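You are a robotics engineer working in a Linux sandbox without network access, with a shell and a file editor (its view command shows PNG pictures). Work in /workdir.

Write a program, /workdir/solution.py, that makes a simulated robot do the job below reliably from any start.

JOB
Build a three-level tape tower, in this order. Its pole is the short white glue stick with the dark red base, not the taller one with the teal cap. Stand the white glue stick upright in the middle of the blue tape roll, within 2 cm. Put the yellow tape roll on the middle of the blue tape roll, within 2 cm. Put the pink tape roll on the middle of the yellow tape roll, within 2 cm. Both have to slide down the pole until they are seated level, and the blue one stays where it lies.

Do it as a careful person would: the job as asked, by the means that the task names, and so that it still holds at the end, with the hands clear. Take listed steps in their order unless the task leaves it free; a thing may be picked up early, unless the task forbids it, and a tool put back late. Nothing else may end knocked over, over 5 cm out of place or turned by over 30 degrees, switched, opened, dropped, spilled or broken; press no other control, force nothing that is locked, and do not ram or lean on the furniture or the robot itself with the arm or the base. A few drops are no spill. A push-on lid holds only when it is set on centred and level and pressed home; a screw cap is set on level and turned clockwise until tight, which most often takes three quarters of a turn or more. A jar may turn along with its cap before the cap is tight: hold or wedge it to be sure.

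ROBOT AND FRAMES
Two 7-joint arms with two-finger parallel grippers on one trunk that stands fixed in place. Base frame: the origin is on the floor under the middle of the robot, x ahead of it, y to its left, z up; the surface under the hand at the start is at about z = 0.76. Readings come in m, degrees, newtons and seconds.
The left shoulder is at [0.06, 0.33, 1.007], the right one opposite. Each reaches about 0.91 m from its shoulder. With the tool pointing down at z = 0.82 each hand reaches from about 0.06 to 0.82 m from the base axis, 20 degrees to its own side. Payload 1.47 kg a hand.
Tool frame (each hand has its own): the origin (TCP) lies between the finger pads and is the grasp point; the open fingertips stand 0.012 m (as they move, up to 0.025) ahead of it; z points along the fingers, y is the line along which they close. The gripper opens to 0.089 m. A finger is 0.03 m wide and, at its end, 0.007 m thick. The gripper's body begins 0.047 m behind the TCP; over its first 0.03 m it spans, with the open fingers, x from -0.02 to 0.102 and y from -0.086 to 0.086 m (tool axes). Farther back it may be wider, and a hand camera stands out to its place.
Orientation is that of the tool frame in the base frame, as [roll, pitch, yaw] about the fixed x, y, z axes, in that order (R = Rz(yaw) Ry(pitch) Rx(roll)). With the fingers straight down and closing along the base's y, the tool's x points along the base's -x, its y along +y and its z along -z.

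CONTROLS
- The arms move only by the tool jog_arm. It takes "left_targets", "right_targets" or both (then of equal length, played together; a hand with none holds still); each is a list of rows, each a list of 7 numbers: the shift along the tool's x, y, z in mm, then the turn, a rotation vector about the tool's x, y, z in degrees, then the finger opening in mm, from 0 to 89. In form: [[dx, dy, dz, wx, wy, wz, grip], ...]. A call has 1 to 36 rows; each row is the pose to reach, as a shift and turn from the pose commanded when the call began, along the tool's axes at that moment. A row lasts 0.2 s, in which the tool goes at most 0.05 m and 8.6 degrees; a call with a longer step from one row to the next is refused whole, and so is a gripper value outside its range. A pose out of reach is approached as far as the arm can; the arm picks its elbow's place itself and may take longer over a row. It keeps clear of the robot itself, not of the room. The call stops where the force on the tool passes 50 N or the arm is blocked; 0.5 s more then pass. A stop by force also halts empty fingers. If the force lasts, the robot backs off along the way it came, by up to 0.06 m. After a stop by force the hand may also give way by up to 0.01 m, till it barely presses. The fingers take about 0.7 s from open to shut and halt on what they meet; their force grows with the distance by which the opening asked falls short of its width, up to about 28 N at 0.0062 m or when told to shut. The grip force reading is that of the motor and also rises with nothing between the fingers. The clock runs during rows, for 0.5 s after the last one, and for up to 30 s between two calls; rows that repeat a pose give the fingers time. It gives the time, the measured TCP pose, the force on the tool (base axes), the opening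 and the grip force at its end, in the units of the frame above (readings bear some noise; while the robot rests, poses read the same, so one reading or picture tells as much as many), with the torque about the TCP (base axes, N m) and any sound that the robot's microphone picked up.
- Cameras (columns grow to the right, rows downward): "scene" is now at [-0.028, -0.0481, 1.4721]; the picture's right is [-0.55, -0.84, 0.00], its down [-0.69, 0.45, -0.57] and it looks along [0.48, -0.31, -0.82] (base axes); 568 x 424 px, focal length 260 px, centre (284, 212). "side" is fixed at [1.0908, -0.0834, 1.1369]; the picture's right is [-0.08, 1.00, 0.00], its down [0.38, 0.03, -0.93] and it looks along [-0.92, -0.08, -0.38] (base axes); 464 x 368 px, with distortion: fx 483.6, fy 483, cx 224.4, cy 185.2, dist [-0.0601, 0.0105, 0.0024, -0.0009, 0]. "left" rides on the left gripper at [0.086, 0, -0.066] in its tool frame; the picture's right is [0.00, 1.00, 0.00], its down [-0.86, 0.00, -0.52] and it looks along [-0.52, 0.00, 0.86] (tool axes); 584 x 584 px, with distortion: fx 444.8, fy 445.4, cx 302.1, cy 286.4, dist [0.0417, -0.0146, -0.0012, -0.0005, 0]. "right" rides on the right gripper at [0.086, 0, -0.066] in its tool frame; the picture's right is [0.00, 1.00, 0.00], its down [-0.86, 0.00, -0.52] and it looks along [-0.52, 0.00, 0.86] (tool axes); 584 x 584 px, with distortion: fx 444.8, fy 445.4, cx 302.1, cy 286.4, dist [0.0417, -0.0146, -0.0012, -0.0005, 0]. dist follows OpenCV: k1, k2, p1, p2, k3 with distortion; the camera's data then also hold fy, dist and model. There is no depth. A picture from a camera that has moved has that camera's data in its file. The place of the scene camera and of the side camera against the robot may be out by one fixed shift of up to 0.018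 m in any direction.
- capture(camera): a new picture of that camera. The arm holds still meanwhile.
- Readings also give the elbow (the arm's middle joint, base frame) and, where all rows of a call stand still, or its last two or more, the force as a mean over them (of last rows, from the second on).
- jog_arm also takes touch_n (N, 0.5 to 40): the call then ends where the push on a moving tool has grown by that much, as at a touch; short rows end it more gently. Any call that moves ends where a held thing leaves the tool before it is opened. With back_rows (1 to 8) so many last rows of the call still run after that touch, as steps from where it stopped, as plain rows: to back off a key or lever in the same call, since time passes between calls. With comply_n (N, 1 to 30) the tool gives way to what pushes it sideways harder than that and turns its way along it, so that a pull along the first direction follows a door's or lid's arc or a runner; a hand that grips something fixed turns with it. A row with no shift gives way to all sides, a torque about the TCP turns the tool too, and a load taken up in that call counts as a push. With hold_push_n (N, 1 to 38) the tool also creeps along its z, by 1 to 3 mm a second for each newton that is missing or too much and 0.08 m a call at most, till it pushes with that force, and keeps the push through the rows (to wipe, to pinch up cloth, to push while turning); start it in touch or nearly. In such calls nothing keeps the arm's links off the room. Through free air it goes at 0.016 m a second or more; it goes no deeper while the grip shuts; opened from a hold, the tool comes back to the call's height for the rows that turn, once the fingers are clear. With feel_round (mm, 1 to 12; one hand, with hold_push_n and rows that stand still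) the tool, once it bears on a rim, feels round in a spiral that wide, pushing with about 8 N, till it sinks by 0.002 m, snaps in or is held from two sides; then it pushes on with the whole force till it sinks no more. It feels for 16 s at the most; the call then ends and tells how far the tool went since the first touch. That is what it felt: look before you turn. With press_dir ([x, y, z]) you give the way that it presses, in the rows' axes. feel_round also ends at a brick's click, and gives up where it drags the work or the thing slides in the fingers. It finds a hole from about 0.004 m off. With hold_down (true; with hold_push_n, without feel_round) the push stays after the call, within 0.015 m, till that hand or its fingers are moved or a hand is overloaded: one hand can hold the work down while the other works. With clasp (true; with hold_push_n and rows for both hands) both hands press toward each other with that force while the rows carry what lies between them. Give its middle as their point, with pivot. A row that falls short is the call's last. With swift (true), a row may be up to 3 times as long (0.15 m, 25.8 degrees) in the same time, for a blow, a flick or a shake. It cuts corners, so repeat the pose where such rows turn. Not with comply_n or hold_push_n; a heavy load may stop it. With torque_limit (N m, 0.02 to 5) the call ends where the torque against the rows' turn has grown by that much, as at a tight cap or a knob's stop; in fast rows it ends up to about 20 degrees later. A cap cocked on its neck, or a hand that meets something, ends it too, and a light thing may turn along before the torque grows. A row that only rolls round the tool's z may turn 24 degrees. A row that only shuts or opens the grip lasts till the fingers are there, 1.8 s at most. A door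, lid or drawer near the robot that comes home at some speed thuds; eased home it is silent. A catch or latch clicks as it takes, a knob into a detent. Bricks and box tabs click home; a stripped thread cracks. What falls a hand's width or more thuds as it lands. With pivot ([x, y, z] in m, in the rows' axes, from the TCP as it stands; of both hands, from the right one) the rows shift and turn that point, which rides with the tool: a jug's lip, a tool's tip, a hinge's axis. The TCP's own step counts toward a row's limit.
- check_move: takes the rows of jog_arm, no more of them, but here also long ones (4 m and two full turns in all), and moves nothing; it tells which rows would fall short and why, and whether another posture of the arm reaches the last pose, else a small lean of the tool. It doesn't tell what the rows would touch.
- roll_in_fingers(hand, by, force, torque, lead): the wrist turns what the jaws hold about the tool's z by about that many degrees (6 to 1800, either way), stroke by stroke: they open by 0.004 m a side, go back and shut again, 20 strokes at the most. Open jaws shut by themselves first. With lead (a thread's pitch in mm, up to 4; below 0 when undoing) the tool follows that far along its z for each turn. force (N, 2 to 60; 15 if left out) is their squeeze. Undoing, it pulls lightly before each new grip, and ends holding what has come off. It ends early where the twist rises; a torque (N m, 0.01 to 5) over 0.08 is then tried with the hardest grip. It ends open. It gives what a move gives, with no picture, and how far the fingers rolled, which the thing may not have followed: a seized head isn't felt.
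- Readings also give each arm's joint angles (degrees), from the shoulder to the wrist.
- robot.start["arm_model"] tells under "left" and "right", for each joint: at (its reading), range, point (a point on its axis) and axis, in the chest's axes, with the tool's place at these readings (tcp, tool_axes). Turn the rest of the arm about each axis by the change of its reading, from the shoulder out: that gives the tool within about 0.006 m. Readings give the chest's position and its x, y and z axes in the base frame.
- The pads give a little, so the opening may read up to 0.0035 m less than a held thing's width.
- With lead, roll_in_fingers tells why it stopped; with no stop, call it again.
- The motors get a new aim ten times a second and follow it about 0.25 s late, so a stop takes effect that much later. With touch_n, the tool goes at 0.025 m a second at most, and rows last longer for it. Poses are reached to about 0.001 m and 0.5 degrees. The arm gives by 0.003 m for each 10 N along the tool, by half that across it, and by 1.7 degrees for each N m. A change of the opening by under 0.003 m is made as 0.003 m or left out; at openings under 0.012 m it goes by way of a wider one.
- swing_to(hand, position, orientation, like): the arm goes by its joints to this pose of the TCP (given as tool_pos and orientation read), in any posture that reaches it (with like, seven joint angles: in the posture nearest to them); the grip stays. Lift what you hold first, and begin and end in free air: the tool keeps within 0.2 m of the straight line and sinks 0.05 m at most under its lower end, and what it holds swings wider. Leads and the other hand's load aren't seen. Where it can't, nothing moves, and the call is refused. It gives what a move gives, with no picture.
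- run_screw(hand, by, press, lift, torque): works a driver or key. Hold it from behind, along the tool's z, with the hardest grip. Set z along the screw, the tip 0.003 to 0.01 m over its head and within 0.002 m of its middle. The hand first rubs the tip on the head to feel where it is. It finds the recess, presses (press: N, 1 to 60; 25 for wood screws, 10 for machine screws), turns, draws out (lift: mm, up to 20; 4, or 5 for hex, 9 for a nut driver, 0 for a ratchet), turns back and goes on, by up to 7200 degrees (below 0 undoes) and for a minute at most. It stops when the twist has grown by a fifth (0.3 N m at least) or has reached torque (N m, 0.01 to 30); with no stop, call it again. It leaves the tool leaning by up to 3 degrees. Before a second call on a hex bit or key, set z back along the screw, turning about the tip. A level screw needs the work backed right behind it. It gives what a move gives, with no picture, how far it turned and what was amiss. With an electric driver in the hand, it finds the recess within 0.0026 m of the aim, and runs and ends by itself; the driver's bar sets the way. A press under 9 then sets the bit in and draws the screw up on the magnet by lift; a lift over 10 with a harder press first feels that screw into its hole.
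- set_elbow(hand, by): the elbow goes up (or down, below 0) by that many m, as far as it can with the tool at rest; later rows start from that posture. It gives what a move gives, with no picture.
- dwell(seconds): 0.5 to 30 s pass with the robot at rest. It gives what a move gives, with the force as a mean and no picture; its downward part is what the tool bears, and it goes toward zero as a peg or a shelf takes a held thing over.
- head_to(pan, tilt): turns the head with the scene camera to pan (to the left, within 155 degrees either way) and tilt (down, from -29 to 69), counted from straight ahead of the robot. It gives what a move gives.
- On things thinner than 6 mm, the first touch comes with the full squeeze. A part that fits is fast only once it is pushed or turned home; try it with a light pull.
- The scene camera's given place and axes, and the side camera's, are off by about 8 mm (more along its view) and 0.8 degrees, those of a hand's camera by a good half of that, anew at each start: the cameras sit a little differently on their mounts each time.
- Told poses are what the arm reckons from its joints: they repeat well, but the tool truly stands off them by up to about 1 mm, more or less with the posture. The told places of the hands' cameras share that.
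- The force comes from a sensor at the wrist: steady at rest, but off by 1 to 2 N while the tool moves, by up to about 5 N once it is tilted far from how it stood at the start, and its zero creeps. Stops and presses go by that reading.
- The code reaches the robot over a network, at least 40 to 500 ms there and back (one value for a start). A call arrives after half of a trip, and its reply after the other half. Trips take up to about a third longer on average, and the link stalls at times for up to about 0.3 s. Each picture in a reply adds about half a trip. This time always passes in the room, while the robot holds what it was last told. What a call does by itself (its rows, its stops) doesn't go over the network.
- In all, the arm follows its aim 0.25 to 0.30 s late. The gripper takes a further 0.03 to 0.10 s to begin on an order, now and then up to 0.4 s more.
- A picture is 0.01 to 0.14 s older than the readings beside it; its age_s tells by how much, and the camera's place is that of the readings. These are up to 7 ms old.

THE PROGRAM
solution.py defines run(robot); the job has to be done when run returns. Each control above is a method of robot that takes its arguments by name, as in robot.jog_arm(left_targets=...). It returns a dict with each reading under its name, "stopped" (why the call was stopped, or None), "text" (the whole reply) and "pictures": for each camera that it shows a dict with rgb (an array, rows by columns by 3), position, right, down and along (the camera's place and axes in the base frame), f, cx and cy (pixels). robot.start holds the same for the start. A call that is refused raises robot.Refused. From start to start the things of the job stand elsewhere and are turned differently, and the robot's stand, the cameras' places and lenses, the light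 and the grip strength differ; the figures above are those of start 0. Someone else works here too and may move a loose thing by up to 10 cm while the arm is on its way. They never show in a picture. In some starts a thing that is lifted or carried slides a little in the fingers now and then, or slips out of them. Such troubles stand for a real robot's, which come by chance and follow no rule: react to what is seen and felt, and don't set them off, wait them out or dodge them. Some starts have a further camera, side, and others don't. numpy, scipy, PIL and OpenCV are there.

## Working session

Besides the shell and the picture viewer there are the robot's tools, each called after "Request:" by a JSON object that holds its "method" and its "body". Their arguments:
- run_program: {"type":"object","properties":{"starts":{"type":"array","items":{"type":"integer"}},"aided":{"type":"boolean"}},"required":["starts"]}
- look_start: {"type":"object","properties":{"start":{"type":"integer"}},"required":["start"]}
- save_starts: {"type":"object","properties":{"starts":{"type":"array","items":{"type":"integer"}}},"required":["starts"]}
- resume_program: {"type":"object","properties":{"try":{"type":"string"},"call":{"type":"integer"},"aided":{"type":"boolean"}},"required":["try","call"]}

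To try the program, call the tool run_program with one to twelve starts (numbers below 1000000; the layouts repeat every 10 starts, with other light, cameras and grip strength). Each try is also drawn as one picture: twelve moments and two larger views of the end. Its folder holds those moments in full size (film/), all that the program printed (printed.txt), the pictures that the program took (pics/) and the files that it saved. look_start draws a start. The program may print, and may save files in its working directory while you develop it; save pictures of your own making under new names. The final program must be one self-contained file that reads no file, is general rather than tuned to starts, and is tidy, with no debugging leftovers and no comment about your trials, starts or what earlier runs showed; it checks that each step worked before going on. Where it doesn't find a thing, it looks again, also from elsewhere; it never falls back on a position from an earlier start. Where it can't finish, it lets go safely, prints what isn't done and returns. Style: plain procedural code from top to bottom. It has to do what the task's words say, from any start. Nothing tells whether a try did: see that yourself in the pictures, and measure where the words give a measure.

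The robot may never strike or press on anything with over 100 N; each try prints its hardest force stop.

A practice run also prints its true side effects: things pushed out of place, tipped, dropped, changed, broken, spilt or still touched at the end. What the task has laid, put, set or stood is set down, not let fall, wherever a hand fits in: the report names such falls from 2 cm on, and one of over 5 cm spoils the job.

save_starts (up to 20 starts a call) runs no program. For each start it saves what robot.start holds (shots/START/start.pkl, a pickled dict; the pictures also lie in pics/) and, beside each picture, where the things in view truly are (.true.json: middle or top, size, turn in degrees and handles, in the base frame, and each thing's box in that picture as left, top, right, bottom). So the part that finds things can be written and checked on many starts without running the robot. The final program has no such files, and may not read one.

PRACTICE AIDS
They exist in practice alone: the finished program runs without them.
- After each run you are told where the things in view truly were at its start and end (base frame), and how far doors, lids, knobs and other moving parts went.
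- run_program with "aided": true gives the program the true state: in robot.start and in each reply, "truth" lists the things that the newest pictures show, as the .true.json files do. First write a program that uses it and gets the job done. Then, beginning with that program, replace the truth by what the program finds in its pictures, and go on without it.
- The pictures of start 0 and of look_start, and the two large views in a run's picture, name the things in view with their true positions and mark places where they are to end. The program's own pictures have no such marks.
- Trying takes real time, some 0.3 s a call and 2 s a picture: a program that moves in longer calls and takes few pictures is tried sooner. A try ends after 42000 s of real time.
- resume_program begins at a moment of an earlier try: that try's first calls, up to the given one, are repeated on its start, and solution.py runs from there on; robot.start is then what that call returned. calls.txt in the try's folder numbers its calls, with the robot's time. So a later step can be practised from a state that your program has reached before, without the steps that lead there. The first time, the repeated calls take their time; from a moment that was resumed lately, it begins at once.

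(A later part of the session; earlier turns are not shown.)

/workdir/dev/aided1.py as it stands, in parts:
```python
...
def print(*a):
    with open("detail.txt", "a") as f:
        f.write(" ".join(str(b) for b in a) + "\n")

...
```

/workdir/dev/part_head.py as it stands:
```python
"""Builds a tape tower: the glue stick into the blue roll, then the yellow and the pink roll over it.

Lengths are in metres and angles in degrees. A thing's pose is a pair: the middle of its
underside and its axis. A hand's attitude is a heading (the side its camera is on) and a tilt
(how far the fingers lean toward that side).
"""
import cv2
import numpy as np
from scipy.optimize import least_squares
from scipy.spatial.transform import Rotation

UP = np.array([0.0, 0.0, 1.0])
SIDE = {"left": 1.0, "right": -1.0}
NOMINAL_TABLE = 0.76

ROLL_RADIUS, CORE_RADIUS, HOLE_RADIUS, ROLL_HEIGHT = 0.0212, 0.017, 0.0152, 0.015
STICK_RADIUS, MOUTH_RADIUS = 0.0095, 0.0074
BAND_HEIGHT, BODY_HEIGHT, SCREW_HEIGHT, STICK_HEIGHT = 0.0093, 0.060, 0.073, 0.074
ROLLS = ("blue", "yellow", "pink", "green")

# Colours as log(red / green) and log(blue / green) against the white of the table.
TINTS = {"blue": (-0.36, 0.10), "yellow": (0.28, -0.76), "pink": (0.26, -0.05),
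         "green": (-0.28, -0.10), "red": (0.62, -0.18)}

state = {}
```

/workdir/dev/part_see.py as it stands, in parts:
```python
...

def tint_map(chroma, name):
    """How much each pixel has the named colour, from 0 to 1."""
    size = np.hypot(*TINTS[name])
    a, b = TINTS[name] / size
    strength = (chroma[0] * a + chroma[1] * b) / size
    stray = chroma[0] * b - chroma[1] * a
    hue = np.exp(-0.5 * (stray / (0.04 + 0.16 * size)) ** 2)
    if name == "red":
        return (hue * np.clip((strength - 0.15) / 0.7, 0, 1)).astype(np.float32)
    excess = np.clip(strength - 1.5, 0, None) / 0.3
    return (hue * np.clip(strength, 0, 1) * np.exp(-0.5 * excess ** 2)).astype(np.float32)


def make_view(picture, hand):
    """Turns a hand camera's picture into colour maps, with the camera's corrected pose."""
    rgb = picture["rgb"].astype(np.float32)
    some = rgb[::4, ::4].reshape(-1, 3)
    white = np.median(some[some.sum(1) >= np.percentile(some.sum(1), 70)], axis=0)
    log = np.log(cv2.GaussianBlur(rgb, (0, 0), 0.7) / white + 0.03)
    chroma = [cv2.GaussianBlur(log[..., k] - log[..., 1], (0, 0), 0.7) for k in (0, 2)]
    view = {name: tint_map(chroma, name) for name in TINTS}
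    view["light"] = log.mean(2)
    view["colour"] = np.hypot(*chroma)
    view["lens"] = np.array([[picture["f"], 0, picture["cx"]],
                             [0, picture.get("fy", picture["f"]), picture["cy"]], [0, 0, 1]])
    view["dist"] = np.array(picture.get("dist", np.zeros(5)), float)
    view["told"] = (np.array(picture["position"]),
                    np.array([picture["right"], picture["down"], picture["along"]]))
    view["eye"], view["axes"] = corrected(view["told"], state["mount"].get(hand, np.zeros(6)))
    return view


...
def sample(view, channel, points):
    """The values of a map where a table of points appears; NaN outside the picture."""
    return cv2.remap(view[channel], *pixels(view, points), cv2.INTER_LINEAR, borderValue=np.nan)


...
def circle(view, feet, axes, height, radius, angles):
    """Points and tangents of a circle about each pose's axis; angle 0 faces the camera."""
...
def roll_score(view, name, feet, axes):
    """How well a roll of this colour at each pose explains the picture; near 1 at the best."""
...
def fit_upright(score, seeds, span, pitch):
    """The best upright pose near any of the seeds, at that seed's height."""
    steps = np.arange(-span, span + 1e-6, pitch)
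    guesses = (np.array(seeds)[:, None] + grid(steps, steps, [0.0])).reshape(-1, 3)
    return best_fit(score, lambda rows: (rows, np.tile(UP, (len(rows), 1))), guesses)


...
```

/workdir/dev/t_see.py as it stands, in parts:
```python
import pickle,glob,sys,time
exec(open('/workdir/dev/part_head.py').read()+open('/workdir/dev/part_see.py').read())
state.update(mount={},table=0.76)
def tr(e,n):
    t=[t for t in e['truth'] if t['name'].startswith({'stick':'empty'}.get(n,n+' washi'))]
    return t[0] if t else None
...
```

View /workdir/view/a.png

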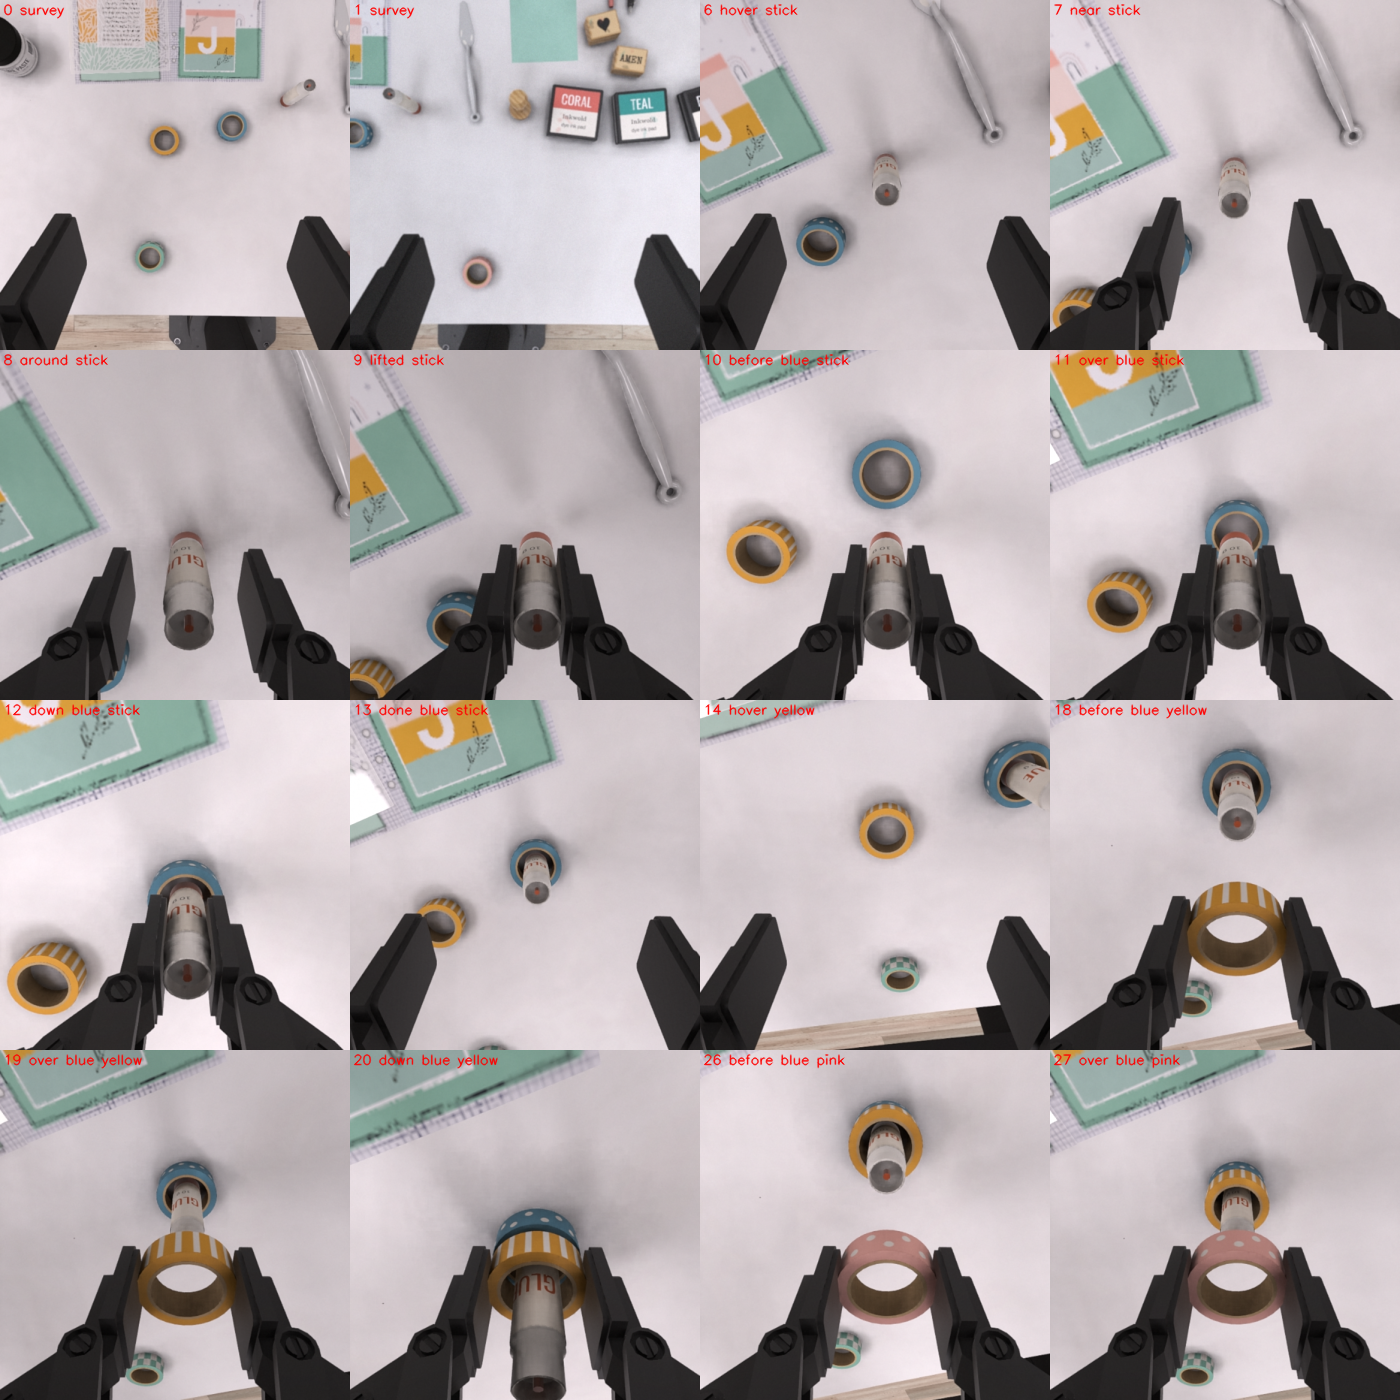

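```bash
cd /workdir/dev && cat > t6.py <<'E'
from t_see import *
import collections
M=pickle.load(open('mounts.pkl','rb'))
R=collections.defaultdict(list)
for f in sorted(glob.glob('../runs/00[56]*/log.pkl')):
    L=pickle.load(open(f,'rb'))
    for e in L:
        if (f,e['hand']) not in M or e['tag'] not in('hover yellow','near yellow','done blue yellow','before blue pink'): continue
        if '7' in f[12:18] and 'blue' in e['tag']: continue
        state['mount']={e['hand']:M[f,e['hand']]}
        v=make_view(e['pic'],e['hand'])
        rgb=e['pic']['rgb'].astype(np.float32); some=rgb[::4,::4].reshape(-1,3)
        white=np.median(some[some.sum(1)>=np.percentile(some.sum(1),70)],axis=0)
        log=np.log(cv2.GaussianBlur(rgb,(0,0),0.7)/white+0.03)
        v['a']=log[...,0]-log[...,1]; v['b']=log[...,2]-log[...,1]
        c=np.array(tr(e,'yellow')['centre']); lv=1 if 'blue' in e['tag'] else 0
        q=fit_upright(lambda *p:roll_score(v,'yellow',*p),[np.array([c[0],c[1],.76+lv*.015])],.002,.001)[0]
        row=[]
        for h,r,ang in((.015,.019,np.arange(0,360,12)),(.015,.016,np.arange(0,360,12)),(.011,.0152,np.arange(130,230,12))):
            p=circle(v,q[0][None],q[1][None],h,r,ang)[0]
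            row+=[np.nanmedian(sample(v,ch,p)) for ch in('a','b','light')]
        R[e['tag']].append(row)
np.set_printoptions(suppress=True,linewidth=200)
for k in R:
    a=np.array(R[k]); print(k,len(a)); print(a.min(0).round(2)); print(np.median(a,0).round(2)); print(a.max(0).round(2))
E
python3 t6.py; python3 t5.py; nproc
```

```text
hover yellow 10
[ 0.28 -0.83 -0.55  0.14 -0.31 -0.45  0.16 -0.3  -1.25]
[ 0.29 -0.8  -0.5   0.15 -0.29 -0.39  0.17 -0.28 -1.2 ]
[ 0.3  -0.77 -0.46  0.16 -0.25 -0.34  0.19 -0.26 -1.1 ]
near yellow 10
[ 0.29 -0.82 -0.73  0.15 -0.29 -0.65  0.17 -0.32 -1.55]
[ 0.3  -0.8  -0.65  0.15 -0.28 -0.57  0.18 -0.29 -1.41]
[ 0.32 -0.76 -0.54  0.16 -0.25 -0.44  0.19 -0.28 -1.3 ]
done blue yellow 9
[ 0.28 -0.79 -0.67  0.14 -0.31 -0.6   0.   -0.04 -0.51]
[ 0.3  -0.78 -0.61  0.15 -0.28 -0.53  0.01 -0.02 -0.21]
[ 0.3  -0.75 -0.52  0.16 -0.25 -0.48  0.01 -0.01 -0.14]
before blue pink 8
[ 0.29 -0.8  -0.66  0.14 -0.29 -0.58  0.01 -0.03 -0.79]
[ 0.29 -0.78 -0.61  0.15 -0.28 -0.52  0.02 -0.03 -0.62]
[ 0.3  -0.77 -0.58  0.16 -0.26 -0.46  0.03 -0.01 -0.31]
held pink 27 min [ 0.77 -0.95 -0.94 -1.08 -1.11  0.16] med [ 0.86  0.22 -0.04  1.11  0.38  0.17] max [0.9  1.61 0.89 2.25 1.16 0.18]
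held stick 30 min [ 0.46 -2.88 -0.74 -4.08 -2.5   0.17] med [ 0.65 -0.81  0.11  1.07  0.52  0.18] max [0.79 3.36 1.37 2.99 1.95 0.19]
held yellow 30 min [ 0.52 -1.27 -0.58 -1.18 -0.81  0.16] med [ 0.59 -0.19 -0.15  0.89  0.33  0.17] max [0.64 1.14 0.85 2.3  1.26 0.19]
nopole 9 min [0.25] med [0.27] max [0.3]
pole before 17 min [0.75 0.1 ] med [0.79 0.73] max [0.85 1.12]
pole done 26 min [0.84 0.09] med [0.88 0.56] max [0.93 1.71]
stand around vis hit 10 min [0.51 0.51 0.21 0.08] med [0.62 0.7  0.37 0.66] max [0.78 0.84 0.5  1.45]
stand hover vis hit 10 min [0.55 0.87 0.09 0.24] med [0.6  0.89 0.22 0.72] max [0.7  0.92 0.34 1.35]
stand near vis hit 10 min [0.57 0.83 0.13 0.36] med [0.62 0.9  0.25 0.7 ] max [0.71 0.92 0.38 1.64]
stand survey out hit 1 min [0.62 0.57 0.46 0.79] med [0.62 0.57 0.46 0.79] max [0.62 0.57 0.46 0.79]
stand survey out miss 3 min [  0.15   0.2    0.   345.08] med [  0.23   0.32   0.   464.25] max [  0.25   0.36   0.   466.85]
stand survey vis hit 10 min [0.36 0.63 0.   0.35] med [0.51 0.83 0.07 0.78] max [0.64 0.87 0.33 1.73]
top before blue 9 min [0.53 0.06] med [0.57 0.57] max [0.61 1.59]
top before blue* 9 min [0.82 0.08] med [0.88 0.5 ] max [0.95 1.84]
top before yellow 8 min [0.45 0.28] med [0.47 0.52] max [0.54 0.89]
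top done blue* 9 min [0.54 0.07] med [0.58 0.42] max [0.61 1.71]
top done pink 8 min [0.6  0.19] med [0.64 0.65] max [0.67 1.03]
top done yellow 9 min [0.44 0.34] med [0.47 0.63] max [0.5  1.06]
top over blue 9 min [0.53 0.16] med [0.57 0.35] max [0.61 1.56]
top over blue* 9 min [0.43 0.16] med [0.56 0.51] max [0.64 1.5 ]
top over yellow 8 min [0.34 0.17] med [0.45 0.77] max [ 0.46 99.  ]
26.8104350566864
2
```

```bash
cd /workdir/dev && cp part_head.py old_head.py && cp part_see.py old_see.py && python3 - <<'E'
s=open('part_head.py').read()
s=s.replace('''# Colours as log(red / green) and log(blue / green) against the white of the table.
TINTS = {"blue": (-0.36, 0.10), "yellow": (0.28, -0.76), "pink": (0.26, -0.05),
         "green": (-0.28, -0.10), "red": (0.62, -0.18)}
''','''# Colours as log(red / green) and log(blue / green) against the white of the table,
# then the share of that colour which is still too pale to count.
TINTS = {"blue": (-0.36, 0.10, 0.0), "yellow": (0.29, -0.79, 0.38), "pink": (0.26, -0.05, 0.0),
         "green": (-0.28, -0.10, 0.0), "red": (0.62, -0.18, 0.15)}
''')
open('part_head.py','w').write(s)
s=open('part_see.py').read()
a=s.index('def tint_map'); b=s.index('def make_view')
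s=s[:a]+'''def tint_map(chroma, name):
    """How much each pixel has the named colour, from 0 to 1."""
    red, blue, pale = TINTS[name]
    size = np.hypot(red, blue)
    strength = (chroma[0] * red + chroma[1] * blue) / size ** 2
    stray = (chroma[0] * blue - chroma[1] * red) / size / (0.04 + 0.16 * size)
    excess = np.clip(strength - (3.0 if name == "red" else 1.5), 0, None) / 0.3
    share = np.clip((strength - pale) / (0.9 - pale), 0, 1)
    return (share * np.exp(-0.5 * (stray ** 2 + excess ** 2))).astype(np.float32)


'''+s[b:]
open('part_see.py','w').write(s)
E
python3 t_see.py && python3 t5.py
```

```text
start9 l t [ 1.7  0.8 -1.7] r [-0.29 -0.38  0.15] tab 0.8 n 9 max 0.09 dep% 0.0 [[-0.9, 0.3], [-0.7, 0.1], [-0.2, 0.0]] 0.7
start9 r t [-4.8  3.6 -3. ] r [ 0.08 -0.05 -0.4 ] tab -0.2 n 6 max 0.23 dep% 0.4 [[-0.6, -1.3], [-0.2, -0.3]] 0.7
start0 r t [-0.9 -2.  -6.9] r [ 0.46 -0.55 -0.36] tab -0.1 n 10 max 0.26 dep% 0.1 [[0.9, -1.4], [2.3, -1.4], [1.2, -0.2], [1.0, -0.8]] 0.9
start1 l t [2.6 4.1 8. ] r [-0.21 -0.26 -0.16] tab -0.1 n 8 max 0.26 dep% 0.1 [[1.1, -0.2], [0.9, 0.0]] 0.8
start1 r t [ 2.7 -0.9 -2.5] r [ 0.15  0.19 -0.19] tab -0.2 n 9 max 0.26 dep% 0.7 [[0.2, 0.3], [0.7, 0.1]] 0.8
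start2 l t [-4.4 -0.3  1.8] r [-0.26 -0.44 -0.27] tab 2.4 n 9 max 0.3 dep% 0.5 [[0.5, -0.2], [-0.2, -0.7], [-0.2, -0.1]] 0.8
start3 l t [-2.   3.2 -1.5] r [0.53 0.43 0.6 ] tab 0.2 n 9 max 0.31 dep% 0.7 [[-1.1, -0.5], [-0.6, -1.4], [0.0, -0.1], [-1.1, -1.1]] 0.9
start4 r t [-5.6 -2.5  4. ] r [0.24 0.44 0.23] tab -1.1 n 11 max 0.18 dep% 0.5 [[-0.8, -0.1], [-1.1, 0.2], [-0.9, -0.0]] 1.0
start5 l t [-2.4 -0.3  2.3] r [ 0.13 -0.22 -0.01] tab 0.8 n 11 max 0.26 dep% 0.1 [[-1.3, 0.0], [-1.0, -1.5], [-0.8, -0.4], [-1.3, -1.1]] 0.9
start5 r t [ 3.2 -4.1 15.8] r [-0.22  0.14 -0.11] tab -0.2 n 6 max 0.15 dep% 0.5 [[-0.1, -0.0], [-0.0, -0.2]] 0.8
start6 l t [-1.3  0.1 -4. ] r [ 0.02 -0.1   0.37] tab 0.6 n 9 max 0.23 dep% 0.5 [[-0.2, 0.1], [-0.5, -0.1], [-0.8, -0.6]] 0.8
start6 r t [  4.4 -12.7 -14.6] r [ 2.1  -0.02 -0.42] tab 10.2 n 6 max 0.26 dep% 1.1 [[-4.1, 0.2], [-196.4, -212.0]] 0.6
start7 l t [0.1 2.5 6.7] r [0.11 0.45 0.08] tab 0.1 n 11 max 0.09 dep% 0.4 [[-0.3, 0.5], [-0.3, 0.5], [-0.3, 0.4]] 0.9
start8 l t [0.5 0.2 2.7] r [0.14 0.19 0.1 ] tab -0.1 n 10 max 0.14 dep% 0.2 [[0.4, 0.4], [0.4, 0.4], [0.3, 0.1], [0.3, 0.1]] 0.8
start8 r t [ 0.8  3.4 -1.7] r [-0.1   0.18  0.08] tab -1.5 n 8 max 0.26 dep% 0.0 [[1.5, -0.9], [0.5, -1.5], [1.2, -1.6]] 0.8
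held pink 30 min [ 0.77 -0.98 -0.91 -0.88 -0.99  0.15] med [ 0.87  0.32 -0.04  0.69  0.36  0.16] max [0.91 6.26 0.88 2.39 2.22 0.17]
held stick 30 min [ 0.47 -2.97 -0.5  -4.41 -2.69  0.16] med [ 0.63 -0.65  0.24  0.8   0.62  0.17] max [0.77 3.13 1.61 2.58 1.55 0.19]
held yellow 30 min [ 0.7  -1.79 -0.68 -0.93 -0.76  0.15] med [ 0.8  -0.52 -0.16  1.25  0.33  0.16] max [0.86 1.01 0.91 2.52 1.08 0.16]
nopole 9 min [0.25] med [0.27] max [0.29]
pole before 18 min [0.75 0.18] med [0.79 0.78] max [0.85 6.11]
pole done 27 min [0.83 0.08] med [0.88 0.63] max [0.91 4.58]
stand around vis hit 10 min [0.5  0.5  0.19 0.16] med [0.61 0.69 0.36 0.81] max [0.76 0.82 0.46 1.45]
stand hover vis hit 10 min [0.54 0.86 0.08 0.11] med [0.6  0.88 0.21 0.67] max [0.69 0.92 0.31 1.49]
stand near vis hit 10 min [0.56 0.82 0.12 0.3 ] med [0.61 0.9  0.24 0.65] max [0.68 0.92 0.35 1.81]
stand survey out hit 1 min [0.6  0.55 0.43 1.09] med [0.6  0.55 0.43 1.09] max [0.6  0.55 0.43 1.09]
stand survey out miss 4 min [  0.     0.    -0.   302.98] med [  0.18   0.26  -0.   427.43] max [  0.34   0.61   0.   999.  ]
stand survey vis hit 10 min [0.36 0.62 0.   0.3 ] med [0.5  0.81 0.07 0.67] max [0.63 0.86 0.31 1.79]
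top before blue 9 min [0.54 0.05] med [0.6  0.53] max [0.64 1.7 ]
top before blue* 9 min [0.84 0.08] med [0.92 0.4 ] max [0.99 2.02]
top before yellow 9 min [0.55 0.26] med [0.58 0.56] max [0.69 3.69]
top done blue* 9 min [0.57 0.1 ] med [0.6  0.45] max [0.64 1.75]
top done pink 9 min [0.58 0.13] med [0.65 0.75] max [0.7  2.57]
top done yellow 9 min [0.56 0.19] med [0.58 0.65] max [0.65 1.13]
top over blue 9 min [0.55 0.12] med [0.6  0.33] max [0.64 1.6 ]
top over blue* 9 min [0.45 0.13] med [0.58 0.55] max [0.67 1.68]
top over yellow 9 min [0.43 0.15] med [0.56 0.58] max [0.63 3.17]
25.951353788375854
```

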